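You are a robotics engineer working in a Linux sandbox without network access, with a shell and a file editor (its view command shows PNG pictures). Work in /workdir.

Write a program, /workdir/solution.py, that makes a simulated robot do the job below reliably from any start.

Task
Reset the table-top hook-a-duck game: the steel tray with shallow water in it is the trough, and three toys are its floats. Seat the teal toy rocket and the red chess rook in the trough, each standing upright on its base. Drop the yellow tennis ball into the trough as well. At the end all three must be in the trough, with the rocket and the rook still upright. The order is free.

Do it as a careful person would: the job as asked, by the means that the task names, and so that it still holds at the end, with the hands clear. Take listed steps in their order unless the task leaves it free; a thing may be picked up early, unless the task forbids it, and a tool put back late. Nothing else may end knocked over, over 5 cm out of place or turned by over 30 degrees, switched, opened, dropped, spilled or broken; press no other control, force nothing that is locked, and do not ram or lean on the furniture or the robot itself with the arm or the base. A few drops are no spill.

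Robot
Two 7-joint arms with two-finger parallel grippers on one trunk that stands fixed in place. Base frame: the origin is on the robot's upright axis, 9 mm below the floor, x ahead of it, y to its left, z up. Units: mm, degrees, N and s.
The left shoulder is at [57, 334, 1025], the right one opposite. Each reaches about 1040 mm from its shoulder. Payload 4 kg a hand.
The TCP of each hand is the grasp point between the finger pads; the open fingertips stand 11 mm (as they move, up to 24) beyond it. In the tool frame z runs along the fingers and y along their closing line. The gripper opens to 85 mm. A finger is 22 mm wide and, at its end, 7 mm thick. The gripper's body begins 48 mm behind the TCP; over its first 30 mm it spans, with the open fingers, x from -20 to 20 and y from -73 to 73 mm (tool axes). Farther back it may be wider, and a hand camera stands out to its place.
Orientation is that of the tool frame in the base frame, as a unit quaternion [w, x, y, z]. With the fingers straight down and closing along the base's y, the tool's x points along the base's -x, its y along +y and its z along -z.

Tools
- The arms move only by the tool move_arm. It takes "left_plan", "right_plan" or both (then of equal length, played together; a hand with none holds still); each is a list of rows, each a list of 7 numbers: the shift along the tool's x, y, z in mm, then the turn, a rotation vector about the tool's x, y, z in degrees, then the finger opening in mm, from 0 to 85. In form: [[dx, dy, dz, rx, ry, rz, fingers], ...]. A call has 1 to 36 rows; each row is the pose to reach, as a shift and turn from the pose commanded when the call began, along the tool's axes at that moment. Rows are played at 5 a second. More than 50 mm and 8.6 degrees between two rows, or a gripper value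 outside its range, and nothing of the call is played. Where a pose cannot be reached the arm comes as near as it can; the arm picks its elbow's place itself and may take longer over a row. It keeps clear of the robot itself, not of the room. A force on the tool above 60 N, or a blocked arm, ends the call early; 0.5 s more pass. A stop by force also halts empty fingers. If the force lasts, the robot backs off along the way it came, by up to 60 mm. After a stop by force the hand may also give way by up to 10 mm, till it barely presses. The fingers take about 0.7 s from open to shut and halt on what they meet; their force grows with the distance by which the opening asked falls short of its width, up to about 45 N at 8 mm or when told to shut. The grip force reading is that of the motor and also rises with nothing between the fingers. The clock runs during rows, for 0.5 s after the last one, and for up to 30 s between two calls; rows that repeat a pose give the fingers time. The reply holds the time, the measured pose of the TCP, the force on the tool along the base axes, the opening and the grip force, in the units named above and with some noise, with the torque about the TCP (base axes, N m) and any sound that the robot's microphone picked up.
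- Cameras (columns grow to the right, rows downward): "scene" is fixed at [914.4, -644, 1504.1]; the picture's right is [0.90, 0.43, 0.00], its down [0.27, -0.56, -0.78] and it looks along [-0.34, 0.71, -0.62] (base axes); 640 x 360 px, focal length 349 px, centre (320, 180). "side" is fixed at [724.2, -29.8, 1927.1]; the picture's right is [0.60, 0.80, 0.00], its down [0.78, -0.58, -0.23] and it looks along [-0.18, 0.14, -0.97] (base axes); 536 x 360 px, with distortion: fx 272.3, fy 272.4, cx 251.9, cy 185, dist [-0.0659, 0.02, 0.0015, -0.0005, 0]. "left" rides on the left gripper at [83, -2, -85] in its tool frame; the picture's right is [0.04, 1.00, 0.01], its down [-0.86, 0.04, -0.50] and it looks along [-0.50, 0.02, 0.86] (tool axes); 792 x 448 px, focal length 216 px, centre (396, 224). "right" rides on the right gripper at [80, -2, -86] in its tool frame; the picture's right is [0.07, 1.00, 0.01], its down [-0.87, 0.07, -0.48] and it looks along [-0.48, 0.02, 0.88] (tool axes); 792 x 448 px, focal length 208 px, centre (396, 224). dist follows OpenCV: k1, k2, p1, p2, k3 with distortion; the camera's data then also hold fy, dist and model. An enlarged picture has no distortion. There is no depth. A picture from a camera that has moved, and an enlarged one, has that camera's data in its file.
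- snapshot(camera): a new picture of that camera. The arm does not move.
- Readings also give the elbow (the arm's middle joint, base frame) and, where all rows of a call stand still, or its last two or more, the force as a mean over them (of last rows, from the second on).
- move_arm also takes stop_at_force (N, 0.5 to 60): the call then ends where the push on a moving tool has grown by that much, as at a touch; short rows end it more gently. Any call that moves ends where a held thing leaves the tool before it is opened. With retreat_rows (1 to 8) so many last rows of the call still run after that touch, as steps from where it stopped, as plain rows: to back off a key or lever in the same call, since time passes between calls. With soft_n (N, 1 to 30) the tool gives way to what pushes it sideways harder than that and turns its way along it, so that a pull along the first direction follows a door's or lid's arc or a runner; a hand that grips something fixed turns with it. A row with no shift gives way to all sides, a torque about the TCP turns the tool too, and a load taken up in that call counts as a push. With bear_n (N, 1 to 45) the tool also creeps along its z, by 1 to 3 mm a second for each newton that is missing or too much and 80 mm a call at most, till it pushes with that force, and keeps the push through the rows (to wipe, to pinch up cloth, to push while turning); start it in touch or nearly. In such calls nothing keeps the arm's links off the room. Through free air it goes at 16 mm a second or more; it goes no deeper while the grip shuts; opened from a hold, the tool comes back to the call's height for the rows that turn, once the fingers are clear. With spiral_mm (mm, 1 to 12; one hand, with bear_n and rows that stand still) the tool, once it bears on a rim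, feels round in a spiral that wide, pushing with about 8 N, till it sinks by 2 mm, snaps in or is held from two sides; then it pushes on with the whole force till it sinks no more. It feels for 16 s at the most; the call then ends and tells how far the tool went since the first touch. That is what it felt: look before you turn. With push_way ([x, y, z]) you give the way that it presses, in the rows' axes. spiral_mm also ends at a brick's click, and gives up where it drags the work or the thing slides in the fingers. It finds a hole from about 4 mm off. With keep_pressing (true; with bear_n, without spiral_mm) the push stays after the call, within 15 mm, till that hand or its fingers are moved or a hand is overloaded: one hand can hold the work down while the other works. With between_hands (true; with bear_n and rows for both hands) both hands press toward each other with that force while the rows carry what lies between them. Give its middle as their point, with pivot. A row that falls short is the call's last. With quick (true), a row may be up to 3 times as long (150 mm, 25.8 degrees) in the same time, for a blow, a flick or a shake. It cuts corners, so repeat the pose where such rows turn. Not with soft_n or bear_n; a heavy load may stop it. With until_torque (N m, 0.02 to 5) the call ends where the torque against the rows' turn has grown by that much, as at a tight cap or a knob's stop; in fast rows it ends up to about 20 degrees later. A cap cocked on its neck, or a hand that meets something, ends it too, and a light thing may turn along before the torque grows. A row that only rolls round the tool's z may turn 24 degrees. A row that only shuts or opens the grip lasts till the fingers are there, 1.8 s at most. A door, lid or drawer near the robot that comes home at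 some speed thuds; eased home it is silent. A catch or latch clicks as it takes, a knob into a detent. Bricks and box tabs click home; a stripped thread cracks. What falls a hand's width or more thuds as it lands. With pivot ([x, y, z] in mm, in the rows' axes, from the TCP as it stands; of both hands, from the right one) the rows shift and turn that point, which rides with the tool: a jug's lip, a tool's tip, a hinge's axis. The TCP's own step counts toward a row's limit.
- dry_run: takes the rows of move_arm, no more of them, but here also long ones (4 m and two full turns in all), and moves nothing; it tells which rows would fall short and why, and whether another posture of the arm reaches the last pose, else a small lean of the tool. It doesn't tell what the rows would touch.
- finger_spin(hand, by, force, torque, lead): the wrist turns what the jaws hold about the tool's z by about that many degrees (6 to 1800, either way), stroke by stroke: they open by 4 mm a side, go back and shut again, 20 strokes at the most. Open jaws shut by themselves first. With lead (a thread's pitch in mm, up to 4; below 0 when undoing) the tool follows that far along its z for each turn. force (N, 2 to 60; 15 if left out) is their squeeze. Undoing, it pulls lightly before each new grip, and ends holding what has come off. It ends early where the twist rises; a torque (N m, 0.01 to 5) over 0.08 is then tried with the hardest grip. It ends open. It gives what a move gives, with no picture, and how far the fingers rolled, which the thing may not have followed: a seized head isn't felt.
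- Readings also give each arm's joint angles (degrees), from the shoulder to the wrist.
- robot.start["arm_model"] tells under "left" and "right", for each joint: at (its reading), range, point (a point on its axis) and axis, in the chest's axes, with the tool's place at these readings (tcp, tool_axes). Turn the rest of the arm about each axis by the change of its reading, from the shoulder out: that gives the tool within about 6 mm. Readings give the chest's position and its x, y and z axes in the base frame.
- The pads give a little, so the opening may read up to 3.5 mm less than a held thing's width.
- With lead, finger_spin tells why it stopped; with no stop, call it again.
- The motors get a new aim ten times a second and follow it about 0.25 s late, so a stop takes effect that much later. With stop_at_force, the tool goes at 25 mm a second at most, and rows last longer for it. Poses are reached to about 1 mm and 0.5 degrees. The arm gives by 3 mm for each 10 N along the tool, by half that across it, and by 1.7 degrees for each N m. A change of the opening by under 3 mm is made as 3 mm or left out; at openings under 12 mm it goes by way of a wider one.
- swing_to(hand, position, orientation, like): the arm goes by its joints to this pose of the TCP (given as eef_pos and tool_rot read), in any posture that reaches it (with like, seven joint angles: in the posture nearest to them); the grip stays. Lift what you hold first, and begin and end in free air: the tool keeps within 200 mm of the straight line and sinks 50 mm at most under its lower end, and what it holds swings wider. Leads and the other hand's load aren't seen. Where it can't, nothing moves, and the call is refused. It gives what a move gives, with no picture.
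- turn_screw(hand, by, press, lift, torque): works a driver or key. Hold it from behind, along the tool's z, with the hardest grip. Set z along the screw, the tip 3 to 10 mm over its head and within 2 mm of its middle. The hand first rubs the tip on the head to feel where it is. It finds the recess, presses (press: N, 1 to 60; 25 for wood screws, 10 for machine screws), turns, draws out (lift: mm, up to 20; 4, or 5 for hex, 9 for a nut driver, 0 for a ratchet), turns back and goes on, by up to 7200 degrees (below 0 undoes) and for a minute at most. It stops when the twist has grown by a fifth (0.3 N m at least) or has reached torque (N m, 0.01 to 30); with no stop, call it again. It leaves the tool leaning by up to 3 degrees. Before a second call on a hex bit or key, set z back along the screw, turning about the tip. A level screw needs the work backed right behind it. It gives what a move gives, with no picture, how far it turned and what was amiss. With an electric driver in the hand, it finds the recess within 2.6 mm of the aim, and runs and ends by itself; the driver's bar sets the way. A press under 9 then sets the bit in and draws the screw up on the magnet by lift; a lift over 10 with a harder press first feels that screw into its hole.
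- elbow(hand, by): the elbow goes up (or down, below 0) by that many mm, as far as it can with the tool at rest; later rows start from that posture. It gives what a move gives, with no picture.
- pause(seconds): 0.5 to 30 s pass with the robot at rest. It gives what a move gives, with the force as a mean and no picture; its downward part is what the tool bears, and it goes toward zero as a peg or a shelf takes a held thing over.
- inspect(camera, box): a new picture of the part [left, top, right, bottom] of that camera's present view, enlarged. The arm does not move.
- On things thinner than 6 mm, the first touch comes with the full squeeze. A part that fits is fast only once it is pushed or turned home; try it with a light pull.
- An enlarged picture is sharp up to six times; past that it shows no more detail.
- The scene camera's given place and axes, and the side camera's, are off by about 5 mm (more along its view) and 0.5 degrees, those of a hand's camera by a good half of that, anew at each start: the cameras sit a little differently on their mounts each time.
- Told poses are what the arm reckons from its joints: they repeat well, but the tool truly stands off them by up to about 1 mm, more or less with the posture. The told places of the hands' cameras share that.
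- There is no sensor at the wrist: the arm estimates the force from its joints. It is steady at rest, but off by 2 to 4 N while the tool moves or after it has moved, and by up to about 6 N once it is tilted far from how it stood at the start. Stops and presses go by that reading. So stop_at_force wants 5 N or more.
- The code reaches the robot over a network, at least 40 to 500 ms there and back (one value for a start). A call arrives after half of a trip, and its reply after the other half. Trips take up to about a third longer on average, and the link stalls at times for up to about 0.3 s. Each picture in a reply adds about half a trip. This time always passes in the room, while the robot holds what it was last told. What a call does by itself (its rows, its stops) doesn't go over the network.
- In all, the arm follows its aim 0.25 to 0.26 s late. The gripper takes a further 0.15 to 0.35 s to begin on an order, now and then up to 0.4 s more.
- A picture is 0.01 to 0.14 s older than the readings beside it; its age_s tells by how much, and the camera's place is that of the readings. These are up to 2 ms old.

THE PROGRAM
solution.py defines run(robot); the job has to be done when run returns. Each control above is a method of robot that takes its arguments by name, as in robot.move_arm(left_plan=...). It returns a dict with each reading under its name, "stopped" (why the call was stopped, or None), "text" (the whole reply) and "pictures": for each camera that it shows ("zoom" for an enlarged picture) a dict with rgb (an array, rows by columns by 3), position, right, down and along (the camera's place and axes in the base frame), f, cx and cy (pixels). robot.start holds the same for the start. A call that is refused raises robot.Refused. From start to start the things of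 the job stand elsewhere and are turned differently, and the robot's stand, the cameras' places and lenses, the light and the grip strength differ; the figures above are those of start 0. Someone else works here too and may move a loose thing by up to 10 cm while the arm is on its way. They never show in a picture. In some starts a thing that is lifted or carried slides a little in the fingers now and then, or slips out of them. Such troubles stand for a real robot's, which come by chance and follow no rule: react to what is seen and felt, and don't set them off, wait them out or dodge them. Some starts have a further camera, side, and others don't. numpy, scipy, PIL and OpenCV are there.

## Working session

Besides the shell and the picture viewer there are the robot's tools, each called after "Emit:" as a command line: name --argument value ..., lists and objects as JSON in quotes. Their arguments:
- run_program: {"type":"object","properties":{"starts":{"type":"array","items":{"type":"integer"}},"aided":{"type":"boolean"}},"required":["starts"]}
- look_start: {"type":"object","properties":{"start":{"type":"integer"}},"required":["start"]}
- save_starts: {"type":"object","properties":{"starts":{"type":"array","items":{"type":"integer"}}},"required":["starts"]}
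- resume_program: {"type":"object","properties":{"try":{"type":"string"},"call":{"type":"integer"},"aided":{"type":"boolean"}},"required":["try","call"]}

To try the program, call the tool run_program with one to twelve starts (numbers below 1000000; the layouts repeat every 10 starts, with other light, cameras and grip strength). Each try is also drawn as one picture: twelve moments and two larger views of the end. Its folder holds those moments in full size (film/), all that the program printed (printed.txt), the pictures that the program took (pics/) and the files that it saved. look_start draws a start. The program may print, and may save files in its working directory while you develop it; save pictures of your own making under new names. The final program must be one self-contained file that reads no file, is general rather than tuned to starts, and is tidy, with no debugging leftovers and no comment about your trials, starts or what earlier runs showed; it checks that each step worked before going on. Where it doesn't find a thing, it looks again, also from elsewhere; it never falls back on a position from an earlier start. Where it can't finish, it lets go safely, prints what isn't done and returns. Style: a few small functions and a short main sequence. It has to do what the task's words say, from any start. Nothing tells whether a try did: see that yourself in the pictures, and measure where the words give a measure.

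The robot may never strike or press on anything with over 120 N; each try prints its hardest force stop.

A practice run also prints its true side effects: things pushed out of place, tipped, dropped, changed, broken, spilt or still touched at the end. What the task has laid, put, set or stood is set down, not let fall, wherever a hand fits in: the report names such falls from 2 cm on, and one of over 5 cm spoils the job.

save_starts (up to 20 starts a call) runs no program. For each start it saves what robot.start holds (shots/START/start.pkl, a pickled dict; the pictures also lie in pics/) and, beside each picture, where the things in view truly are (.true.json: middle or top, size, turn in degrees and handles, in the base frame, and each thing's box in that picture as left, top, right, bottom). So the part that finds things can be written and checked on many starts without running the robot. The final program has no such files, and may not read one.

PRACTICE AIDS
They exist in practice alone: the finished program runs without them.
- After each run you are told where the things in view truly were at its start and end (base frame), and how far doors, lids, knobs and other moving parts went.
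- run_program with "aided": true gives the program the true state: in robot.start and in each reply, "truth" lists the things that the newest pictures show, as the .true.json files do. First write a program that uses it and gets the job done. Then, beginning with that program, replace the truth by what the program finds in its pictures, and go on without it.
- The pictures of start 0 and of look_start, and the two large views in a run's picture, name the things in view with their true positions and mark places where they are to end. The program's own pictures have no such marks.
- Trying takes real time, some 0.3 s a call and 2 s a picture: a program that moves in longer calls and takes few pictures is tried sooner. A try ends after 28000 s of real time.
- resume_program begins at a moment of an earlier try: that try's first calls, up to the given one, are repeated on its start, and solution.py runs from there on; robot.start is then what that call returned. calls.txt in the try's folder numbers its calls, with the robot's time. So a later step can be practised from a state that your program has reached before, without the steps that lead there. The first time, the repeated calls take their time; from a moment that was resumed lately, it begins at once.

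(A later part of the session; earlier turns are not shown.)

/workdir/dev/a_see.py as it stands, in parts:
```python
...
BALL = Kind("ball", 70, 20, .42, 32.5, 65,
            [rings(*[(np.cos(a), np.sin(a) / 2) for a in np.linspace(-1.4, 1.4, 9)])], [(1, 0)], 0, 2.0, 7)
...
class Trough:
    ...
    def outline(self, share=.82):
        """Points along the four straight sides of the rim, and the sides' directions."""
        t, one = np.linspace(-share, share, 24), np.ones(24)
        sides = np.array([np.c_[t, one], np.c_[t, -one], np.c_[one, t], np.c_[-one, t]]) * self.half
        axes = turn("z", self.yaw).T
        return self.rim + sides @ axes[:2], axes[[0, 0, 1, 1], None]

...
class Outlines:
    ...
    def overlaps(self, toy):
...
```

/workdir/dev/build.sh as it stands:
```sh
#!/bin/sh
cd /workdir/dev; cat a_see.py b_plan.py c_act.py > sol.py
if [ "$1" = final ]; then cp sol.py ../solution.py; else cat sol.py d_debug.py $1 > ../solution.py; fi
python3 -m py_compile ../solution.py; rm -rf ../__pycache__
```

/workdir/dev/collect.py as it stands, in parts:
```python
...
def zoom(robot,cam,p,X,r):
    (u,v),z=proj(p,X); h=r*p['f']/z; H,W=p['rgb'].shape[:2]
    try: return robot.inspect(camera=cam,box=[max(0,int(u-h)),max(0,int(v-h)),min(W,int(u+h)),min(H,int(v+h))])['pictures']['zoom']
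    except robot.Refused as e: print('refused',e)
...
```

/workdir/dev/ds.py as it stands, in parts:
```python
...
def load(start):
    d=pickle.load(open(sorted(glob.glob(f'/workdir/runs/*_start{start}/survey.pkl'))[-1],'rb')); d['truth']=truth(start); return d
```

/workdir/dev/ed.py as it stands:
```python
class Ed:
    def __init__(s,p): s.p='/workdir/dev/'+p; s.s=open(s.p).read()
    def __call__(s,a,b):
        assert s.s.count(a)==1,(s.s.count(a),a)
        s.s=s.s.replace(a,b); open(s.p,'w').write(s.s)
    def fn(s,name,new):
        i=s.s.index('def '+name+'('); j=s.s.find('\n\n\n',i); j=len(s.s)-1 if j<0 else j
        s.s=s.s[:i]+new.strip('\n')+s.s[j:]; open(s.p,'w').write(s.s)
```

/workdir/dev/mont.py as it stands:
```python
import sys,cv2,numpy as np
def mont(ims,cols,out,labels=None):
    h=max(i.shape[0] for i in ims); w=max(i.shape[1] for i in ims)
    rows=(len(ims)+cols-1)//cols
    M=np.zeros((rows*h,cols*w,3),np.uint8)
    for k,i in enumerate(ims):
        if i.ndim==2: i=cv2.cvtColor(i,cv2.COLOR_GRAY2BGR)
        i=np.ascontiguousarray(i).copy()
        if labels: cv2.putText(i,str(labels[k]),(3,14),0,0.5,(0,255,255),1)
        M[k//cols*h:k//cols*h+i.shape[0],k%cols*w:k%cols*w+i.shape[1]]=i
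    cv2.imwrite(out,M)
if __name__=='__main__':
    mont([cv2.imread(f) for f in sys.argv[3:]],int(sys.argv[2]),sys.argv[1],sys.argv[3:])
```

```bash
cd /workdir/runs; for s in 40 41 45; do echo == $s; grep -v -e ' mv ' -e route -e ' put ' 008_start$s/log.txt | grep -v 'recheck [01]\.. trough' | cut -c1-230; done; grep -v -e ' mv ' -e route 008_start42/log.txt | sed -n 10,18p
```

```text
== 40
[69 #44] world table 742.0 trough[707.2   9.2 811.6] yaw 173.0 [151.3 122.1] m0.49 rook[ 657.  -110.9  769.7] lean 0 head 0 d30 h54 m0.93 | rocket[857.5 152.1 787.3] lean 0 head 0 d52 h91 m0.92 | ball[ 897.8 -167.3  779.3] lean 0 
[69 #44] plan rook left cost 0.45 pitch 20 yaw -120.0 goal [745.9 -23.5 771.8] lean 0
[104 #49] recheck 2.5 rook[ 657.1 -111.   771.5] lean 0 head 0 d32 h56 m0.95  TRUE [([656.0, -112.0, 770.0], 0)]
[118 #63] in_hand same rook[738.2 -21.5 867.4] lean 0 head -115 d32 h56 m0.95  TRUE [([737.0, -23.0, 867.0], 1)]
[136 #77] recheck 1.6 rook[735.4 -22.4 776.5] lean 0 head 0 d32 h56 m0.97  TRUE [([735.0, -23.0, 774.0], 0)]
[136 #77] plan rocket left cost 0.24 pitch 30 yaw -7.5 goal [743.3  27.4 790.6] lean 0
[145 #82] recheck 1.7 rocket[857.7 151.6 788.9] lean 0 head 0 d53 h92 m0.90  TRUE [([857.0, 151.0, 789.0], 0)]
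[159 #96] in_hand same rocket[742.3  27.7 884.3] lean 1 head -101 d53 h92 m0.90  TRUE [([741.0, 27.0, 885.0], 0)]
[176 #110] recheck 2.2 rook[735.2 -22.5 774.3] lean 0 head 0 d32 h56 m0.92  TRUE [([735.0, -23.0, 774.0], 0)]
[176 #114] recheck 2.2 rocket[743.5  25.9 795. ] lean 0 head 0 d53 h92 m0.91  TRUE [([743.0, 26.0, 793.0], 0)]
[176 #114] plan ball right cost 0.37 pitch 35 yaw 7.5 goal [679.   12.8 793.4] lean 0
[193 #120] recheck 1.4 ball[ 897.5 -167.6  777.9] lean 0 head 0 d66 h66 m0.96  TRUE [([897.0, -168.0, 779.0], 0)]
[211 #134] in_hand same ball[676.   17.3 888. ] lean 25 head 15 d66 h66 m0.96  TRUE [([673.0, 16.0, 890.0], 25)]
[229 #148] recheck 0.1 rook[735.2 -22.5 774.4] lean 0 head 0 d32 h56 m0.94  TRUE [([735.0, -23.0, 774.0], 0)]
[229 #152] recheck 2.4 rocket[743.8  25.8 792.6] lean 0 head 0 d53 h92 m0.92  TRUE [([743.0, 26.0, 793.0], 0)]
[240 #158]    swing right [440.0, -540.3, 1209.6] w 85.3 F [-1.4, 1.7, 2.8] J [-52, 15, 2, 69, -35, 100, 93]  
[291 #198] find rook[735.5 -22.7 776.6] lean 2 head 152 d32 h56 m0.89
[291 #198] find rocket[744.   26.2 793.6] lean 0 head -28 d53 h92 m0.88
[291 #198] world table 742.0 trough[707.3   9.  811.6] yaw 172.9 [151.3 122.1] m0.52 rook[735.5 -22.7 776.6] lean 0 head 0 d32 h56 m0.89 | rocket[744.   26.2 793.6] lean 0 head 0 d53 h92 m0.88 | ball[672.9  16.4 777.6] lean 0 head
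[291 #199]    swing left [439.8, 539.9, 1209.9] w 85.3 F [-1.5, -2.6, -1.6] J [-52, 15, 2, 69, -36, 100, 94]  
[323 #200]    swing right [439.7, -540.1, 1209.4] w 85.3 F [-1.8, 1.7, 5.0] J [-52, 15, 2, 69, -36, 100, 94]  
[326 #200] real 669.8892343044281
== 41
[12 #4]    swing left [439.9, 540.1, 1209.9] w 85.1 F [-0.2, -0.4, 2.0] J [-52, 15, 1, 69, -35, 100, 93]  
[85 #45] world table 666.5 trough[682.   53.3 728.1] yaw 107.5 [146.6 118. ] m0.50 rook[569.9 -69.6 690.9] lean 0 head 0 d27 h48 m0.93 | rocket[638.1 259.  707.3] lean 0 head 0 d47 h82 m0.90 | ball[ 872.5 -158.7  702.7] lean 0 hea
[85 #45] plan rook left cost 0.48 pitch -15 yaw -165.0 goal [695.1 100.4 693.6] lean 0
[85 #46]    swing right [439.9, -540.4, 1209.8] w 85.1 F [-2.5, -0.8, -3.3] J [-52, 15, 2, 69, -36, 100, 94]  
[125 #51] recheck 1.9 rook[569.7 -69.9 692.1] lean 0 head -0 d31 h51 m0.94  TRUE [([571.0, -70.0, 692.0], 0)]
[141 #57] plan rook left cost 0.27 pitch -15 yaw -165.0 goal [696.3  96.6 694.8] lean 0
[143 #66] find rook[ 561.3 -132.2  692.2] lean 1 head 171 d31 h51 m0.92
[143 #66] recheck 62.9 rook[ 561.3 -132.2  692.2] lean 0 head 0 d31 h51 m0.92  TRUE [([562.0, -132.0, 692.0], 0)]
[143 #66] plan rook left cost 0.27 pitch -15 yaw 15.0 goal [696.3  96.6 694.8] lean 0
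[159 #71] recheck 1.1 rook[ 561.8 -131.3  692. ] lean 0 head 0 d30 h50 m0.97  TRUE [([562.0, -132.0, 692.0], 0)]
[182 #85] in_hand same rook[699.7  88.4 789.4] lean 0 head 76 d30 h50 m0.97  TRUE [([700.0, 89.0, 788.0], 0)]
[204 #99] recheck 1.7 rook[698.4  89.6 696.7] lean 0 head -0 d30 h50 m0.96  TRUE [([699.0, 89.0, 695.0], 0)]
[204 #99] plan rocket left cost 0.00 pitch 0 yaw -120.0 goal [651.8  77.1 710.3] lean 0
[214 #104] recheck 0.5 rocket[638.3 259.  707.7] lean 0 head 0 d52 h82 m0.93  TRUE [([639.0, 258.0, 709.0], 0)]
[231 #118] in_hand same rocket[650.7  80.5 805.6] lean 0 head 167 d52 h82 m0.93  TRUE [([651.0, 81.0, 807.0], 0)]
[253 #132] recheck 0.2 rook[698.3  89.4 696.6] lean 0 head -0 d30 h50 m0.95  TRUE [([699.0, 89.0, 695.0], 0)]
[253 #136] recheck 1.7 rocket[651.2  82.7 710.4] lean 0 head 0 d52 h82 m0.94  TRUE [([651.0, 81.0, 712.0], 0)]
[253 #136] plan ball right cost 0.23 pitch 30 yaw 15.0 goal [689.3  30.3 710.5] lean 0
[268 #138]    swing left [440.1, 540.9, 1210.2] w 85.1 F [1.0, -0.6, 0.7] J [-51, 15, 3, 69, -36, 100, 94]  
[276 #143] recheck 0.6 ball[ 872.8 -158.7  702.2] lean 0 head 0 d64 h64 m0.96  TRUE [([873.0, -159.0, 702.0], 0)]
[297 #157] in_hand same ball[692.7  30.7 802.2] lean 20 head 75 d64 h64 m0.96  TRUE [([692.0, 30.0, 803.0], 19)]
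[321 #171] recheck 0.6 rook[698.4  89.1 696.1] lean 0 head -0 d30 h50 m0.95  TRUE [([699.0, 89.0, 695.0], 0)]
[321 #175] recheck 2.1 rocket[649.5  82.3 711.5] lean 0 head -0 d52 h82 m0.93  TRUE [([651.0, 81.0, 712.0], 0)]
[321 #179] recheck 8.0 ball[692.5  31.4 701. ] lean 20 head 75 d64 h64 m0.96  TRUE [([693.0, 31.0, 702.0], 18)]
[337 #180] real 614.4366476535797
== 45
[11 #4]    swing left [439.8, 539.9, 1210.3] w 85.2 F [-0.5, -1.0, -1.9] J [-52, 15, 1, 69, -35, 100, 94]  
[81 #45] world table 739.1 trough[680.5 131.  809.6] yaw 118.8 [158.1 127.9] m0.49 rook[546.8 -81.  768.3] lean 0 head 0 d31 h56 m0.94 | rocket[632.3 374.1 784.8] lean 0 head -0 d55 h93 m0.93 | ball[901.6 -73.8 779.1] lean 0 head 
[81 #45] plan rook left cost 0.39 pitch 20 yaw -45.0 goal [727.5 106.3 769.9] lean 0
[81 #46]    swing right [439.8, -540.3, 1210.2] w 85.2 F [1.8, -1.6, 0.4] J [-52, 15, 2, 69, -36, 100, 94]  
[122 #51] recheck 1.1 rook[546.8 -80.8 768.8] lean 0 head 0 d33 h58 m0.96  TRUE [([546.0, -80.0, 767.0], 0)]
[137 #57] plan rook left cost 0.27 pitch 20 yaw -45.0 goal [725.5 109.8 770.9] lean 0
[140 #66] find rook[615.5 -73.3 768.6] lean 0 head 102 d33 h58 m0.94
[140 #66] recheck 69.1 rook[615.5 -73.3 768.6] lean 0 head -0 d33 h58 m0.94  TRUE [([614.0, -73.0, 767.0], 0)]
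[140 #66] plan rook right cost 0.46 pitch 35 yaw -45.0 goal [725.5 109.8 770.9] lean 0
[158 #72] recheck 1.1 rook[615.2 -73.1 769.3] lean 0 head 0 d33 h59 m0.95  TRUE [([614.0, -73.0, 767.0], 0)]
[175 #86] in_hand same rook[723.7 113.  865.3] lean 0 head -6 d33 h59 m0.95  TRUE [([723.0, 113.0, 863.0], 0)]
[197 #100] recheck 2.0 rook[723.7 112.6 774.6] lean 0 head 0 d33 h59 m0.96  TRUE [([723.0, 113.0, 771.0], 0)]
[197 #100] plan rocket left cost 0.01 pitch 0 yaw -180.0 goal [676.3  90.1 788.8] lean 0
[214 #106] recheck 2.1 rocket[632.6 375.4 785.3] lean 0 head -0 d57 h96 m0.91  TRUE [([631.0, 375.0, 787.0], 0)]
[231 #120] in_hand same rocket[676.7  89.9 883.5] lean 0 head -100 d57 h96 m0.91  TRUE [([675.0, 89.0, 885.0], 0)]
[253 #134] recheck 2.8 rook[724.6 112.7 772. ] lean 0 head 0 d33 h59 m0.96  TRUE [([723.0, 113.0, 771.0], 0)]
[253 #138] recheck 2.4 rocket[677.2  88.4 791.1] lean 0 head -0 d57 h96 m0.96  TRUE [([676.0, 89.0, 791.0], 0)]
[253 #138] plan ball right cost 0.70 pitch 35 yaw 7.5 goal [672.7 162.3 786.1] lean 0
[272 #144] recheck 1.0 ball[901.4 -72.8 779.2] lean 0 head 0 d70 h70 m0.96  TRUE [([901.0, -72.0, 777.0], 0)]
[291 #158] in_hand same ball[670.2 157.3 886.3] lean 10 head 75 d70 h70 m0.96  TRUE [([671.0, 156.0, 881.0], 11)]
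[312 #172] recheck 0.9 rook[724.7 112.1 772.7] lean 0 head 0 d33 h59 m0.95  TRUE [([723.0, 113.0, 772.0], 0)]
[312 #176] recheck 3.2 rocket[679.2  86.7 793.1] lean 0 head -0 d57 h96 m0.96  TRUE [([676.0, 89.0, 791.0], 0)]
[389 #221] find rook[725.5 112.  773.4] lean 2 head 163 d33 h59 m0.89
[389 #221] find rocket[677.4  87.4 791. ] lean 1 head -101 d57 h96 m0.89
[389 #221] world table 739.1 trough[680.8 131.2 809.6] yaw 118.8 [158.1 127.9] m0.51 rook[725.5 112.  773.4] lean 0 head 0 d33 h59 m0.89 | rocket[677.4  87.4 791. ] lean 0 head 0 d57 h96 m0.89 | ball[671.6 151.2 778.6] lean 0 head
[389 #222]    swing left [440.5, 540.0, 1209.9] w 85.2 F [0.7, -1.0, -2.3] J [-52, 15, 2, 69, -36, 100, 93]  
[418 #223]    swing right [439.7, -540.1, 1209.5] w 85.2 F [0.4, -2.2, -2.1] J [-52, 15, 2, 69, -36, 100, 94]  
[421 #223] real 737.4339709281921
[133 #75] recheck 1.5 rook[767.2 207.4 762.3] lean 0 head 0 d31 h57 m0.96  TRUE [([768.0, 208.0, 762.0], 0)]
[133 #75] plan rocket left cost 0.02 pitch 10 yaw -105.0 goal [760.5 256.7 777.9] lean 0
[138 #80] recheck 1.7 rocket[545.9 414.6 774.6] lean 0 head 0 d53 h94 m0.90  TRUE [([547.0, 415.0, 777.0], 0)]
[150 #86] plan rocket left cost 0.06 pitch 10 yaw -105.0 goal [760.5 256.7 779.4] lean 0
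[152 #91] recheck 0.7 rocket[545.7 414.9 774.3] lean 0 head 0 d53 h93 m0.91  TRUE [([547.0, 415.0, 777.0], 0)]
[164 #97] plan rocket left cost 0.06 pitch 10 yaw -105.0 goal [760.5 256.7 779. ] lean 0
[166 #102] recheck 0.7 rocket[545.8 414.6 774.8] lean 0 head 0 d53 h93 m0.91  TRUE [([547.0, 415.0, 777.0], 0)]
[178 #108] plan rocket left cost 0.06 pitch 10 yaw -105.0 goal [760.5 256.7 779.2] lean 0
[180 #113] recheck 0.7 rocket[545.8 414.7 774.7] lean 0 head 0 d53 h92 m0.91  TRUE [([547.0, 415.0, 777.0], 0)]
```

```bash
cd /workdir/runs; sed -n 80,84p 008_start42/calls.txt | cut -c1-200; ls 008_start42/pics/*.png | sed -n 58,66p; python3 - <<'E'
import json,glob
for f in sorted(glob.glob('008_start42/pics/*zoom.json'))[40:60]:
    d=json.load(open(f)); print(f,d.get('position'))
E
```

```text
80 138.6 s inspect
81 140.4 s move_arm
82 144.9 s move_arm
83 145.0 s inspect
84 146.3 s move_arm
008_start42/pics/121_zoom.png
008_start42/pics/124_zoom.png
008_start42/pics/130_zoom.png
008_start42/pics/131_zoom.png
008_start42/pics/132_zoom.png
008_start42/pics/133_zoom.png
008_start42/pics/137_zoom.png
008_start42/pics/142_zoom.png
008_start42/pics/143_zoom.png
008_start42/pics/093_zoom.json [1180.2, 22.4, 1575.6]
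008_start42/pics/094_zoom.json [454.3, -526.5, 1324.5]
008_start42/pics/095_zoom.json [545.9, 353.1, 980.1]
008_start42/pics/096_zoom.json [956.0, 306.5, 2100.5]
008_start42/pics/099_zoom.json [544.8, 353.6, 884.6]
008_start42/pics/105_zoom.json [1180.2, 22.4, 1575.6]
008_start42/pics/106_zoom.json [454.3, -526.6, 1324.5]
008_start42/pics/107_zoom.json [544.7, 352.9, 980.5]
008_start42/pics/108_zoom.json [956.0, 306.5, 2100.5]
008_start42/pics/112_zoom.json [544.2, 353.4, 884.8]
008_start42/pics/118_zoom.json [1180.2, 22.4, 1575.6]
008_start42/pics/119_zoom.json [454.3, -526.5, 1324.5]
008_start42/pics/120_zoom.json [545.1, 353.5, 979.5]
008_start42/pics/121_zoom.json [956.0, 306.5, 2100.5]
008_start42/pics/124_zoom.json [543.8, 352.7, 885.7]
008_start42/pics/130_zoom.json [1180.2, 22.4, 1575.6]
008_start42/pics/131_zoom.json [454.3, -526.5, 1324.5]
008_start42/pics/132_zoom.json [544.6, 353.1, 979.8]
008_start42/pics/133_zoom.json [956.0, 306.5, 2100.5]
008_start42/pics/137_zoom.json [545.5, 354.1, 886.2]
```

```bash
cd /workdir/runs/008_start42/pics; python3 ../../../dev/mont.py /tmp/m.png 2 095_zoom.png 099_zoom.png; cd /workdir/runs; python3 ../dev/mont.py /tmp/h.png 3 007_start34/heights_44.png 008_start4?/heights_4?.png
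```

```text
(no output)
```

View /tmp/m.png

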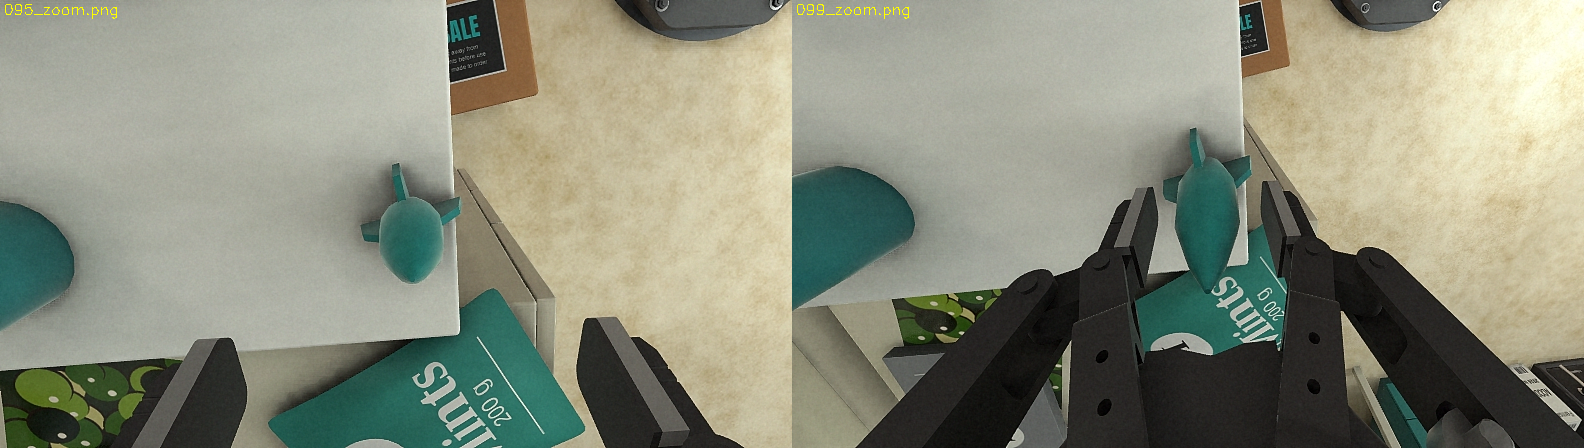

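View /tmp/h.png

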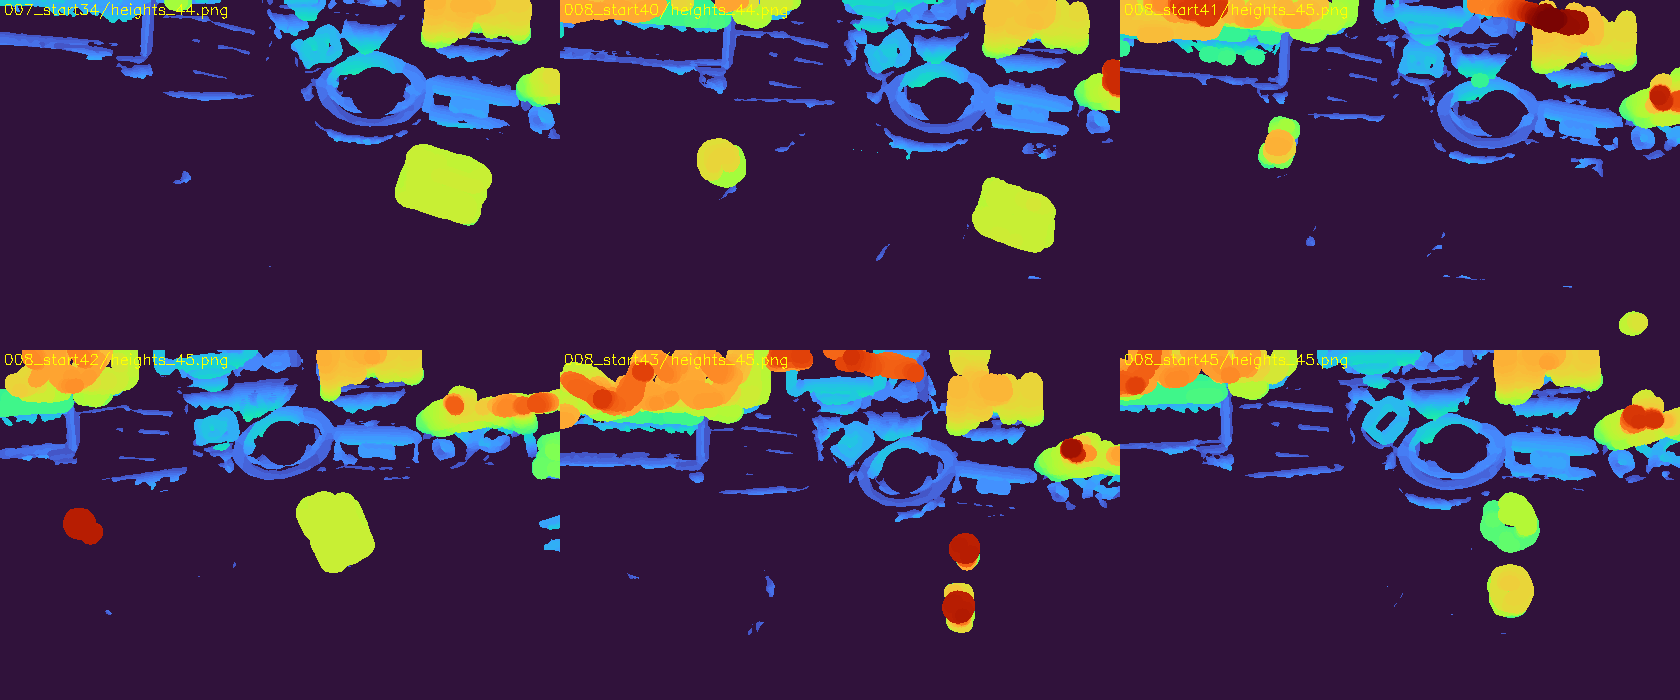

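```bash
cd /workdir/dev; python3 - <<'E'
from ed import Ed
a=Ed('a_see.py')
a('''    def overlaps(self, toy):
''','''    def overlaps(self, toy, spill=1.0):
        """For each picture, how well the colour fills the outline. Spill weighs the colour outside it."""
''')
a("(drawn + trust * (mask","(drawn + spill * trust * (mask")
c=Ed('c_act.py')
c(".overlaps(toy).sum() < .5:",".overlaps(toy, spill=0).sum() < .65:")
c('''        if old.shaded:
''','''        if old.shaded and kind is not BALL:
''')
E
./build.sh
```

```text
(no output)
```

Emit:
run_program --starts '[46,47,48,49,52,56,57,58]' --aided true

```text
start 46: the program ran to its end; ended at 332 s after 208 calls; force stops 0; side effects: none; picture: runs/009_start46/film.png
truly, at the start (base frame, mm): toy rocket middle [754.0, 390.0, 766.0], turned 21.0 degrees; wash tank top [756.0, 225.0, 722.0], turned 16.0 degrees; chess rook middle [742.0, -107.0, 747.0], turned 155.0 degrees; tennis ball middle [886.0, -107.0, 758.0], turned 97.0 degrees; steel wash tank middle [756.0, 225.0, 754.0], turned 106.0 degrees; craft vinyl roll middle [625.0, -59.0, 872.0], turned 166.0 degrees; lid middle [725.0, 26.0, 861.0], turned 28.0 degrees; smoothie bottle middle [725.0, 26.0, 792.0], turned 28.0 degrees; sweet bag middle [481.0, 557.0, 684.0], turned -91.0 degrees; packing list middle [675.0, -270.0, 720.0], its own corners [[516.0, -168.0, 720.0], [526.0, -386.0, 720.0], [834.0, -371.0, 720.0], [824.0, -153.0, 719.0]], 100% lying open
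truly, at the end (base frame, mm): toy rocket middle [725.0, 253.0, 770.0], turned 21.0 degrees; wash tank top [759.0, 225.0, 722.0], turned 16.0 degrees; chess rook middle [775.0, 270.0, 751.0], turned 121.0 degrees; tennis ball middle [767.0, 201.0, 758.0], turned -166.0 degrees; steel wash tank middle [759.0, 225.0, 754.0], turned 106.0 degrees
truly, parts that move: filament printer print key slides from 0 (shut) to 2 (open) mm: -0 at the start, -0 to -0 on the way, -0 at the end; filament printer power switch turns from -7 (shut) to 7 (open) degrees: -7 at the start, -7 to -7 on the way, -7 at the end; photo printer power key slides from 0 (shut) to 2 (open) mm: -0 at the start, -0 to -0 on the way, -0 at the end; photo printer print key slides from 0 (shut) to 2 (open) mm: -0 at the start, -0 to -0 on the way, -0 at the end; photo printer output flap turns from 0 (shut) to 90 (open) degrees: 0 at the start, 0 to 0 on the way, 0 at the end
Moving the rook: the rook isn't between the fingers
Done: all three toys are in the trough.

start 47: the program ran to its end; ended at 216 s after 140 calls; force stops 0; side effects: none; picture: runs/009_start47/film.png
truly, at the start (base frame, mm): toy rocket middle [857.0, 342.0, 852.0], turned 125.0 degrees; wash tank top [798.0, 172.0, 804.0], turned 114.0 degrees; chess rook middle [806.0, -36.0, 831.0], turned -132.0 degrees; tennis ball middle [904.0, -166.0, 840.0], turned 105.0 degrees; steel wash tank middle [798.0, 172.0, 839.0], turned -156.0 degrees; resin bottle middle [614.0, -39.0, 847.0], turned 178.0 degrees
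truly, at the end (base frame, mm): toy rocket middle [822.0, 210.0, 857.0], turned -159.0 degrees; wash tank top [798.0, 172.0, 804.0], turned 114.0 degrees; chess rook middle [846.0, 157.0, 836.0], turned -146.0 degrees; tennis ball middle [767.0, 156.0, 841.0], turned 134.0 degrees; steel wash tank middle [798.0, 172.0, 839.0], turned -156.0 degrees; headset cord middle [664.0, -594.0, 857.0]
truly, parts that move: filament printer power switch turns from -7 (shut) to 7 (open) degrees: -7 at the start, -7 to -7 on the way, -7 at the end; filament printer print key slides from 0 (shut) to 2 (open) mm: -0 at the start, -0 to -0 on the way, -0 at the end; photo printer power key slides from 0 (shut) to 2 (open) mm: -0 at the start, -0 to -0 on the way, -0 at the end; photo printer print key slides from 0 (shut) to 2 (open) mm: -0 at the start, -0 to -0 on the way, -0 at the end; photo printer output flap turns from 0 (shut) to 90 (open) degrees: 0 at the start, 0 to 0 on the way, 0 at the end
Done: all three toys are in the trough.

start 48: the program ran to its end; ended at 272 s after 183 calls; force stops 0; side effects: none; picture: runs/009_start48/film.png
truly, at the start (base frame, mm): toy rocket middle [599.0, 319.0, 783.0], turned -88.0 degrees; wash tank top [642.0, 74.0, 739.0], turned 74.0 degrees; chess rook middle [645.0, -44.0, 764.0], turned 30.0 degrees; tennis ball middle [867.0, -100.0, 772.0], turned -70.0 degrees; steel wash tank middle [642.0, 74.0, 771.0], turned 164.0 degrees; craft vinyl roll middle [728.0, -269.0, 891.0], turned -129.0 degrees; packing list middle [666.0, -236.0, 737.0], its own corners [[523.0, -142.0, 737.0], [530.0, -340.0, 737.0], [809.0, -330.0, 740.0], [803.0, -133.0, 736.0]], 100% lying open
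truly, at the end (base frame, mm): toy rocket middle [684.0, 85.0, 787.0], turned -153.0 degrees; wash tank top [642.0, 74.0, 739.0], turned 74.0 degrees; chess rook middle [659.0, 41.0, 768.0], turned 85.0 degrees; tennis ball middle [616.0, 84.0, 772.0], turned -64.0 degrees; steel wash tank middle [642.0, 74.0, 771.0], turned 164.0 degrees
truly, parts that move: filament printer power switch turns from -7 (shut) to 7 (open) degrees: -7 at the start, -7 to -7 on the way, -7 at the end; filament printer print key slides from 0 (shut) to 2 (open) mm: -0 at the start, -0 to -0 on the way, -0 at the end; photo printer power key slides from 0 (shut) to 2 (open) mm: -0 at the start, -0 to -0 on the way, -0 at the end; photo printer print key slides from 0 (shut) to 2 (open) mm: -0 at the start, -0 to -0 on the way, -0 at the end; photo printer output flap turns from 0 (shut) to 90 (open) degrees: 0 at the start, 0 to 0 on the way, 0 at the end
Moving the rook: the rook isn't between the fingers
Done: all three toys are in the trough.

start 49: the program ran to its end; ended at 270 s after 159 calls; force stops 0; side effects: none; picture: runs/009_start49/film.png
truly, at the start (base frame, mm): toy rocket middle [616.0, 215.0, 699.0], turned -5.0 degrees; wash tank top [635.0, 70.0, 660.0], turned -86.0 degrees; chess rook middle [665.0, -34.0, 682.0], turned 82.0 degrees; tennis ball middle [912.0, -64.0, 692.0], turned -56.0 degrees; steel wash tank middle [635.0, 70.0, 689.0], turned 4.0 degrees; packing list middle [707.0, -206.0, 658.0], its own corners [[569.0, -110.0, 658.0], [570.0, -304.0, 658.0], [845.0, -303.0, 658.0], [844.0, -109.0, 657.0]], 100% lying open
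truly, at the end (base frame, mm): toy rocket middle [669.0, 94.0, 703.0], turned -12.0 degrees; wash tank top [635.0, 70.0, 660.0], turned -86.0 degrees; chess rook middle [668.0, 44.0, 686.0], turned 127.0 degrees; tennis ball middle [609.0, 66.0, 692.0], turned -32.0 degrees; steel wash tank middle [635.0, 70.0, 689.0], turned 4.0 degrees
truly, parts that move: filament printer power switch turns from -7 (shut) to 7 (open) degrees: -7 at the start, -7 to -7 on the way, -7 at the end; filament printer print key slides from 0 (shut) to 2 (open) mm: -0 at the start, -0 to -0 on the way, -0 at the end; photo printer power key slides from 0 (shut) to 2 (open) mm: -0 at the start, -0 to -0 on the way, -0 at the end; photo printer print key slides from 0 (shut) to 2 (open) mm: -0 at the start, -0 to -0 on the way, -0 at the end; filament printer gantry slides from -112 (shut) to 18 (open) mm: -0.4 at the start, -0.4 to -0.4 on the way, -0.4 at the end
Done: all three toys are in the trough.

start 52: the program ran to its end; ended at 279 s after 159 calls; force stops 0; side effects: none; picture: runs/009_start52/film.png
truly, at the start (base frame, mm): toy rocket middle [547.0, 415.0, 777.0], turned -163.0 degrees; wash tank top [733.0, 229.0, 733.0], turned 102.0 degrees; chess rook middle [567.0, 118.0, 758.0], turned 175.0 degrees; tennis ball middle [913.0, 31.0, 766.0], turned 138.0 degrees; steel wash tank middle [733.0, 229.0, 765.0], turned -168.0 degrees; craft vinyl roll middle [752.0, 439.0, 886.0], turned 16.0 degrees; sugar box middle [743.0, -74.0, 806.0], turned 26.0 degrees
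truly, at the end (base frame, mm): toy rocket middle [771.0, 213.0, 781.0], turned -112.0 degrees; wash tank top [733.0, 229.0, 733.0], turned 102.0 degrees; chess rook middle [761.0, 262.0, 762.0], turned -134.0 degrees; tennis ball middle [706.0, 224.0, 766.0], turned 127.0 degrees; steel wash tank middle [733.0, 229.0, 765.0], turned -168.0 degrees
truly, parts that move: photo printer power key slides from 0 (shut) to 2 (open) mm: -0 at the start, -0 to -0 on the way, -0 at the end; photo printer print key slides from 0 (shut) to 2 (open) mm: -0 at the start, -0 to -0 on the way, -0 at the end; filament printer power switch turns from -7 (shut) to 7 (open) degrees: -7 at the start, -7 to -7 on the way, -7 at the end; filament printer print key slides from 0 (shut) to 2 (open) mm: -0 at the start, -0 to -0 on the way, -0 at the end; filament printer head slides from 0 (shut) to 144 (open) mm: 0 at the start, 0 to 0 on the way, 0 at the end
Done: all three toys are in the trough.

start 56: the program ran to its end; ended at 343 s after 203 calls; force stops 0; side effects: none; picture: runs/009_start56/film.png
truly, at the start (base frame, mm): toy rocket middle [754.0, 390.0, 766.0], turned 21.0 degrees; wash tank top [756.0, 225.0, 722.0], turned 16.0 degrees; chess rook middle [742.0, -107.0, 747.0], turned 155.0 degrees; tennis ball middle [886.0, -107.0, 758.0], turned 97.0 degrees; steel wash tank middle [756.0, 225.0, 754.0], turned 106.0 degrees; craft vinyl roll middle [625.0, -59.0, 872.0], turned 166.0 degrees; lid middle [725.0, 26.0, 861.0], turned 28.0 degrees; packing list middle [675.0, -269.0, 720.0], its own corners [[516.0, -168.0, 720.0], [526.0, -386.0, 720.0], [834.0, -371.0, 720.0], [824.0, -153.0, 719.0]], 100% lying open; smoothie bottle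 middle [725.0, 26.0, 792.0], turned 28.0 degrees; sweet bag middle [481.0, 557.0, 684.0], turned -91.0 degrees
truly, at the end (base frame, mm): toy rocket middle [725.0, 251.0, 770.0], turned 25.0 degrees; wash tank top [756.0, 225.0, 722.0], turned 16.0 degrees; chess rook middle [775.0, 270.0, 751.0], turned 142.0 degrees; tennis ball middle [767.0, 198.0, 758.0], turned 60.0 degrees; steel wash tank middle [756.0, 225.0, 754.0], turned 106.0 degrees
truly, parts that move: filament printer print key slides from 0 (shut) to 2 (open) mm: -0 at the start, -0 to -0 on the way, -0 at the end; filament printer power switch turns from -7 (shut) to 7 (open) degrees: -7 at the start, -7 to -7 on the way, -7 at the end; photo printer power key slides from 0 (shut) to 2 (open) mm: -0 at the start, -0 to -0 on the way, -0 at the end; photo printer print key slides from 0 (shut) to 2 (open) mm: -0 at the start, -0 to -0 on the way, -0 at the end; photo printer output flap turns from 0 (shut) to 90 (open) degrees: 0 at the start, 0 to 0 on the way, 0 at the end
Done: all three toys are in the trough.

start 57: the program ran to its end; ended at 239 s after 159 calls; force stops 0; side effects: none; picture: runs/009_start57/film.png
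truly, at the start (base frame, mm): toy rocket middle [857.0, 342.0, 852.0], turned 125.0 degrees; wash tank top [798.0, 172.0, 804.0], turned 114.0 degrees; chess rook middle [806.0, -36.0, 831.0], turned -132.0 degrees; tennis ball middle [904.0, -166.0, 840.0], turned 105.0 degrees; steel wash tank middle [798.0, 172.0, 839.0], turned -156.0 degrees; resin bottle middle [614.0, -39.0, 847.0], turned 178.0 degrees
truly, at the end (base frame, mm): toy rocket middle [821.0, 206.0, 857.0], turned -176.0 degrees; wash tank top [798.0, 172.0, 804.0], turned 114.0 degrees; chess rook middle [846.0, 158.0, 836.0], turned -142.0 degrees; tennis ball middle [763.0, 153.0, 841.0], turned 133.0 degrees; steel wash tank middle [798.0, 172.0, 839.0], turned -156.0 degrees; headset cord middle [664.0, -594.0, 857.0]
truly, parts that move: filament printer power switch turns from -7 (shut) to 7 (open) degrees: -7 at the start, -7 to -7 on the way, -7 at the end; filament printer print key slides from 0 (shut) to 2 (open) mm: -0 at the start, -0 to -0 on the way, -0 at the end; photo printer output flap turns from 0 (shut) to 90 (open) degrees: 0 at the start, 0 to 0 on the way, 0 at the end; filament printer head slides from 0 (shut) to 161 (open) mm: 0 at the start, 0 to 0 on the way, 0 at the end; photo printer power key slides from 0 (shut) to 2 (open) mm: -0 at the start, -0 to -0 on the way, -0 at the end; photo printer print key slides from 0 (shut) to 2 (open) mm: -0 at the start, -0 to -0 on the way, -0 at the end
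Done: all three toys are in the trough.

start 58: the program ran to its end; ended at 386 s after 290 calls; force stops 0; side effects: none; picture: runs/009_start58/film.png
truly, at the start (base frame, mm): toy rocket middle [599.0, 319.0, 783.0], turned -88.0 degrees; wash tank top [642.0, 74.0, 739.0], turned 74.0 degrees; chess rook middle [645.0, -44.0, 764.0], turned 30.0 degrees; tennis ball middle [867.0, -100.0, 772.0], turned -70.0 degrees; steel wash tank middle [642.0, 74.0, 771.0], turned 164.0 degrees; craft vinyl roll middle [728.0, -269.0, 891.0], turned -129.0 degrees; packing list middle [666.0, -236.0, 737.0], its own corners [[523.0, -142.0, 737.0], [530.0, -340.0, 737.0], [809.0, -331.0, 740.0], [803.0, -133.0, 736.0]], 100% lying open
truly, at the end (base frame, mm): toy rocket middle [680.0, 85.0, 787.0], turned -61.0 degrees; wash tank top [643.0, 73.0, 739.0], turned 74.0 degrees; chess rook middle [660.0, 41.0, 768.0], turned 42.0 degrees; tennis ball middle [625.0, 105.0, 772.0], turned 97.0 degrees; steel wash tank middle [643.0, 73.0, 771.0], turned 164.0 degrees
truly, parts that move: filament printer power switch turns from -7 (shut) to 7 (open) degrees: -7 at the start, -7 to -7 on the way, -7 at the end; filament printer print key slides from 0 (shut) to 2 (open) mm: -0 at the start, -0 to -0 on the way, -0 at the end; photo printer power key slides from 0 (shut) to 2 (open) mm: -0 at the start, -0 to -0 on the way, -0 at the end; photo printer print key slides from 0 (shut) to 2 (open) mm: -0 at the start, -0 to -0 on the way, -0 at the end; photo printer output flap turns from 0 (shut) to 90 (open) degrees: 0 at the start, 0 to 0 on the way, 0 at the end
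Putting the ball down: there is no room to set the ball down
Putting the ball down: the trough keeps moving
Putting the ball down: the trough can't be made out
Putting the ball down: the trough can't be made out
Putting the ball down: the trough can't be made out
Done: all three toys are in the trough.
```

```bash
cd /workdir/runs; grep -n 'plan ball' 009_start58/log.txt; sed -n '/plan ball/,$p' 009_start58/log.txt | grep -v route | sed 's/EXTRA.*//; s/ J \[.*\] STOP/ STOP/; s/ J \[.*//' | cut -c1-150 | head -70; for s in 46 56 47 57 48 49; do echo == $s; grep -e ' plan ' -e CHANGED 009_start$s/log.txt | cut -c1-170; done
```

```text
72:[161 #113] plan ball right cost 0.81 pitch 30 yaw 7.5 goal [611.9  83.3 788.5] lean 0
110:[216 #170] plan ball left cost 0.27 pitch 30 yaw -45.0 goal [611.2  83.  785.6] lean 0
[161 #113] plan ball right cost 0.81 pitch 30 yaw 7.5 goal [611.9  83.3 788.5] lean 0
[161 #114]    mv left [441.9, 539.9, 1211.2] w 85.3 F [0.7, -1.5, -2.2]
[169 #115]    mv right [861.0, -100.6, 872.6] w 85.3 F [-1.0, 0.8, 0.0]
[175 #119] recheck 2.1 ball[ 865.5 -100.7  769.9] lean 0 head 0 d64 h64 m0.95  TRUE [([867.0, -100.0, 772.0], 0)]
[175 #120]    mv right [861.9, -101.3, 860.7] w 85.3 F [-0.9, 0.7, 0.0]
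[177 #121]    mv right [862.7, -99.9, 777.9] w 85.3 F [-0.9, -1.0, 2.6]
[181 #123]    mv right [862.9, -100.9, 776.6] w 58.3 F [-0.1, 1.1, -0.5]
[184 #124]    mv right [862.7, -100.5, 871.4] w 58.3 F [0.9, 0.0, 0.9]
[186 #124] put 0.29 [612.8  83.4 794.6] [ 0.7 -5.   7.5]
[186 #125]    mv right [611.7, 83.3, 888.4] w 58.3 F [-0.5, -0.7, -2.4]
[190 #129] recheck 376.8 trough[854.  272.4 805.5] yaw 96.3 [145.6 117.2] m0.30  TRUE [([642.0, 74.0, 771.0], 0)]
[190 #133] in_hand same ball[610.8  83.2 880.1] lean 25 head 7 d64 h64 m0.95  TRUE [([616.0, 84.0, 884.0], 25)]
[190 #133] put 4.57 [837.8 290.3 776.6] [ 42.6 -55.5  37.5]
[190 #133] put 0.04 [610.9  30.1 777.6] [ 0.7 -5.   7.5]
[190 #134]    mv right [611.6, 29.6, 872.5] w 58.3 F [-0.3, -1.1, -0.9]
[195 #136] recheck 377.8 trough[641.1  74.1 805.5] yaw 163.9 [145.6 117.2] m0.54  TRUE [([642.0, 74.0, 771.0], 0)]
[195 #140] in_hand same ball[610.7  29.5 864.2] lean 25 head 7 d64 h64 m0.95  TRUE [([616.0, 31.0, 868.0], 25)]
[195 #140] put 0.19 [ 611.5 -149.4  777.5] [-0.  -0.  22.5]
[195 #141]    mv right [611.7, -148.7, 872.7] w 58.3 F [-0.5, 0.8, 1.0]
[199 #145] recheck 0.5 trough[641.1  74.5 805.5] yaw 164.0 [145.6 117.2] m0.38  TRUE [([642.0, 74.0, 771.0], 0)]
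[199 #149] in_hand same ball[ 610.2 -149.4  864.5] lean 30 head 23 d64 h64 m0.95  TRUE [([615.0, -147.0, 867.0], 30)]
[199 #149] put 0.19 [ 611.5 -149.4  777.5] [-0.  -0.  22.5]
[199 #150]    mv right [611.8, -148.8, 872.4] w 58.3 F [-0.5, 0.4, 1.0]
[203 #151]    mv right [611.6, -150.2, 789.7] w 58.3 F [-1.1, -1.1, 0.4]
[208 #152]    mv right [611.9, -148.3, 773.1] w 58.3 F [-0.8, -0.8, 1.9] STOP stopped in row 12 (right hand): the force on the tool changed by as much
[211 #153]    mv right [611.4, -149.0, 773.2] w 71.6 F [-0.2, -1.1, 0.9]
[212 #154]    mv right [612.3, -149.4, 887.6] w 71.6 F [-0.5, -0.2, -0.3]
[214 #155]    mv right [611.4, -148.8, 887.6] w 85.3 F [-1.0, -0.1, -0.3]
[216 #159] recheck 0.3 trough[641.2  74.3 805.5] yaw 163.9 [145.6 117.2] m0.39  TRUE [([642.0, 74.0, 771.0], 0)]
[216 #163] recheck 4.7 rook[658.7  42.  770. ] lean 0 head 0 d31 h55 m0.94  TRUE [([659.0, 42.0, 768.0], 0)]
[216 #166] recheck 4.2 rocket[676.8  86.1 786.1] lean 0 head 0 d51 h87 m0.90  TRUE [([679.0, 85.0, 787.0], 0)]
[216 #170] recheck 3.9 ball[ 614.2 -148.5  765.6] lean 30 head 22 d63 h63 m0.97  TRUE [([615.0, -148.0, 768.0], 29)]
[216 #170] plan ball left cost 0.27 pitch 30 yaw -45.0 goal [611.2  83.  785.6] lean 0
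[216 #171]    mv right [442.4, -539.5, 1211.6] w 85.3 F [-0.8, 0.1, -0.4]
[224 #172]    swing right [439.9, -539.6, 1210.4] w 85.3 F [-0.6, -0.7, -0.1]
[227 #173]    mv left [614.9, -144.9, 868.3] w 85.3 F [-0.5, -0.8, -1.7]
[234 #177] recheck 2.4 ball[ 613.8 -147.2  767.6] lean 30 head 22 d62 h62 m0.97  TRUE [([615.0, -148.0, 768.0], 29)]
[234 #178]    mv left [613.2, -144.0, 858.3] w 85.3 F [0.8, 0.9, -0.6]
[235 #179]    mv left [613.9, -144.1, 773.5] w 85.3 F [-0.1, -1.3, -1.9]
[240 #181]    mv left [613.6, -143.8, 774.6] w 58.9 F [-0.3, -2.5, -0.8]
[242 #182]    mv left [613.6, -144.4, 868.2] w 58.3 F [1.3, -2.8, -3.2]
[244 #182] put 0.25 [611.1  83.  791.9] [ -0.   0. -45.]
[244 #183]    mv left [611.6, 82.4, 887.7] w 58.3 F [1.4, -0.2, -0.8]
[249 #187] recheck 322.1 trough[718.2 363.  805.5] yaw 180.9 [145.6 117.2] m0.39  TRUE [([642.0, 74.0, 771.0], 0)]
[249 #191] in_hand same ball[611.6  82.4 881. ] lean 30 head -46 d62 h62 m0.97  TRUE [([612.0, 82.0, 880.0], 30)]
[249 #191] put 0.28 [690.9 362.5 791.9] [ -0.   0. -30.]
[249 #192]    mv left [691.3, 362.4, 887.0] w 58.3 F [1.2, -0.6, -0.8]
[257 #194] recheck 322.7 trough[641.6  73.6 805.5] yaw 163.9 [145.6 117.2] m0.30  TRUE [([642.0, 74.0, 771.0], 0)]
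[257 #197] in_hand same ball[691.3 362.4 880.3] lean 30 head -30 d62 h62 m0.97  TRUE [([692.0, 362.0, 879.0], 30)]
[257 #197] put 0.25 [611.5  82.3 791.9] [ -0.   0. -45.]
[257 #198]    mv left [611.6, 81.9, 886.0] w 58.3 F [0.8, -1.1, -0.4]
[263 #202] recheck 321.6 trough[716.8 361.5 805.5] yaw 181.4 [145.6 117.2] m0.37  TRUE [([642.0, 74.0, 771.0], 0)]
[263 #206] in_hand same ball[611.6  81.9 879.3] lean 30 head -45 d62 h62 m0.97  TRUE [([612.0, 81.0, 878.0], 30)]
[263 #206] put 0.28 [689.5 360.8 791.9] [ -0.   0. -30.]
[263 #207]    mv left [690.0, 360.6, 887.3] w 58.3 F [1.7, 0.4, -1.0]
[270 #209] recheck 321.9 trough[641.8  73.3 805.5] yaw 163.9 [145.6 117.2] m0.29  TRUE [([642.0, 74.0, 771.0], 0)]
[270 #212] in_hand same ball[690.  360.6 880.6] lean 30 head -30 d62 h62 m0.97  TRUE [([691.0, 360.0, 880.0], 30)]
[270 #212] put 0.25 [611.7  82.  791.9] [ -0.   0. -45.]
[270 #213]    mv left [612.2, 81.9, 886.7] w 58.3 F [-0.1, -0.9, -3.5]
[276 #217] recheck 322.7 trough[717.9 362.7 805.5] yaw 181.0 [145.6 117.2] m0.38  TRUE [([642.0, 74.0, 771.0], 0)]
[276 #221] in_hand same ball[612.2  81.9 880. ] lean 30 head -45 d62 h62 m0.97  TRUE [([613.0, 81.0, 879.0], 30)]
[276 #221] put 0.04 [610.   30.  774.9] [ -0.   0. -45.]
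[276 #222]    mv left [609.7, 30.0, 870.5] w 58.3 F [1.3, 0.9, -0.2]
[280 #225]    mv left [609.5, 30.1, 877.6] w 58.3 F [1.1, -0.5, -3.0]
[283 #225] put 0.04 [610.   30.  774.9] [ -0.   0. -45.]
[283 #226]    mv left [611.0, 29.7, 869.9] w 58.3 F [1.7, -0.1, -0.8]
[285 #229]    mv left [610.7, 30.4, 878.2] w 58.3 F [1.3, -1.5, -0.5]
[288 #229] put 0.04 [610.   30.  774.9] [ -0.   0. -45.]
[288 #230]    mv left [609.2, 29.9, 868.5] w 58.3 F [1.9, -0.5, -0.7]
[290 #233]    mv left [609.9, 29.4, 878.6] w 58.3 F [1.4, -0.8, -2.2]
== 46
[70 #44] plan rook right cost 1.12 pitch 45 yaw 45.0 goal [771.3 277.1 749.3] lean 0
[122 #56] plan rook right cost 1.17 pitch 45 yaw 45.0 goal [771.3 277.1 750.7] lean 0
[126 #65] plan rook right cost 1.15 pitch 45 yaw 75.0 goal [771.3 277.1 750.7] lean 0
[171 #98] plan rocket left cost 0.04 pitch 5 yaw -37.5 goal [722.9 254.  768.9] lean 0
[220 #132] plan ball right cost 1.91 pitch 35 yaw 30.0 goal [580.  90. 756.] lean 0
[270 #169] plan ball left cost 0.14 pitch 0 yaw -127.5 goal [764.  196.7 763.3] lean 0
== 56
[82 #45] plan rook right cost 1.77 pitch 45 yaw 15.0 goal [776.5 273.1 747.7] lean 0
[162 #79] plan rocket left cost 0.00 pitch 5 yaw -37.5 goal [723.5 252.5 767.6] lean 0
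[214 #117] plan ball right cost 1.96 pitch 35 yaw 30.0 goal [610.   90.  754.9] lean 0
[271 #159] plan ball left cost 0.15 pitch 10 yaw 0.0 goal [763.3 195.2 761.4] lean 0
== 47
[61 #43] plan rook left cost 0.34 pitch 30 yaw -67.5 goal [851.6 162.4 831.8] lean 0
[130 #73] plan rocket left cost 0.21 pitch 35 yaw -67.5 goal [819.7 208.8 852.7] lean 0
[168 #104] plan ball left cost 1.28 pitch 60 yaw -30.0 goal [769.2 155.4 852.6] lean 0
[191 #121] in_hand CHANGED [1.6 1.2 5.9] 0.0 ball[767.6 157.6 940.5] lean 46 head -0 d73 h73 m0.96  TRUE [([772.0, 158.0, 947.0], 46)]
== 57
[68 #43] plan rook left cost 0.36 pitch 30 yaw -30.0 goal [853.2 161.6 834.2] lean 0
[140 #76] plan rocket left cost 0.23 pitch 30 yaw -52.5 goal [821.4 208.  854.9] lean 0
[184 #114] plan ball left cost 1.01 pitch 60 yaw -30.0 goal [770.4 155.  855.4] lean 0
== 48
[73 #45] plan rook left cost 0.39 pitch 20 yaw -97.5 goal [670.3  38.  766. ] lean 0
[121 #56] plan rook left cost 0.37 pitch 15 yaw -97.5 goal [670.3  38.  767.8] lean 0
[123 #65] plan rook left cost 0.37 pitch 15 yaw -135.0 goal [670.3  38.  767.8] lean 0
[162 #98] plan rocket left cost 0.01 pitch 5 yaw -180.0 goal [679.   84.7 784. ] lean 0
[204 #135] plan ball right cost 0.55 pitch 30 yaw 7.5 goal [616.2  81.  787.6] lean 0
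== 49
[78 #45] plan rook left cost 0.59 pitch 15 yaw -142.5 goal [677.6  46.3 683.6] lean 0
[132 #65] in_hand CHANGED [-0.5  0.9  6.3] 6.7 rook[665.7  44.1 774.6] lean 7 head -119 d30 h52 m0.97  TRUE [([666.0, 47.0, 774.0], 1)]
[153 #79] plan rocket left cost 0.00 pitch 0 yaw -120.0 goal [665.3  92.4 698.9] lean 0
[197 #116] plan ball right cost 1.05 pitch 40 yaw 7.5 goal [608.7  68.  700.7] lean 0
```

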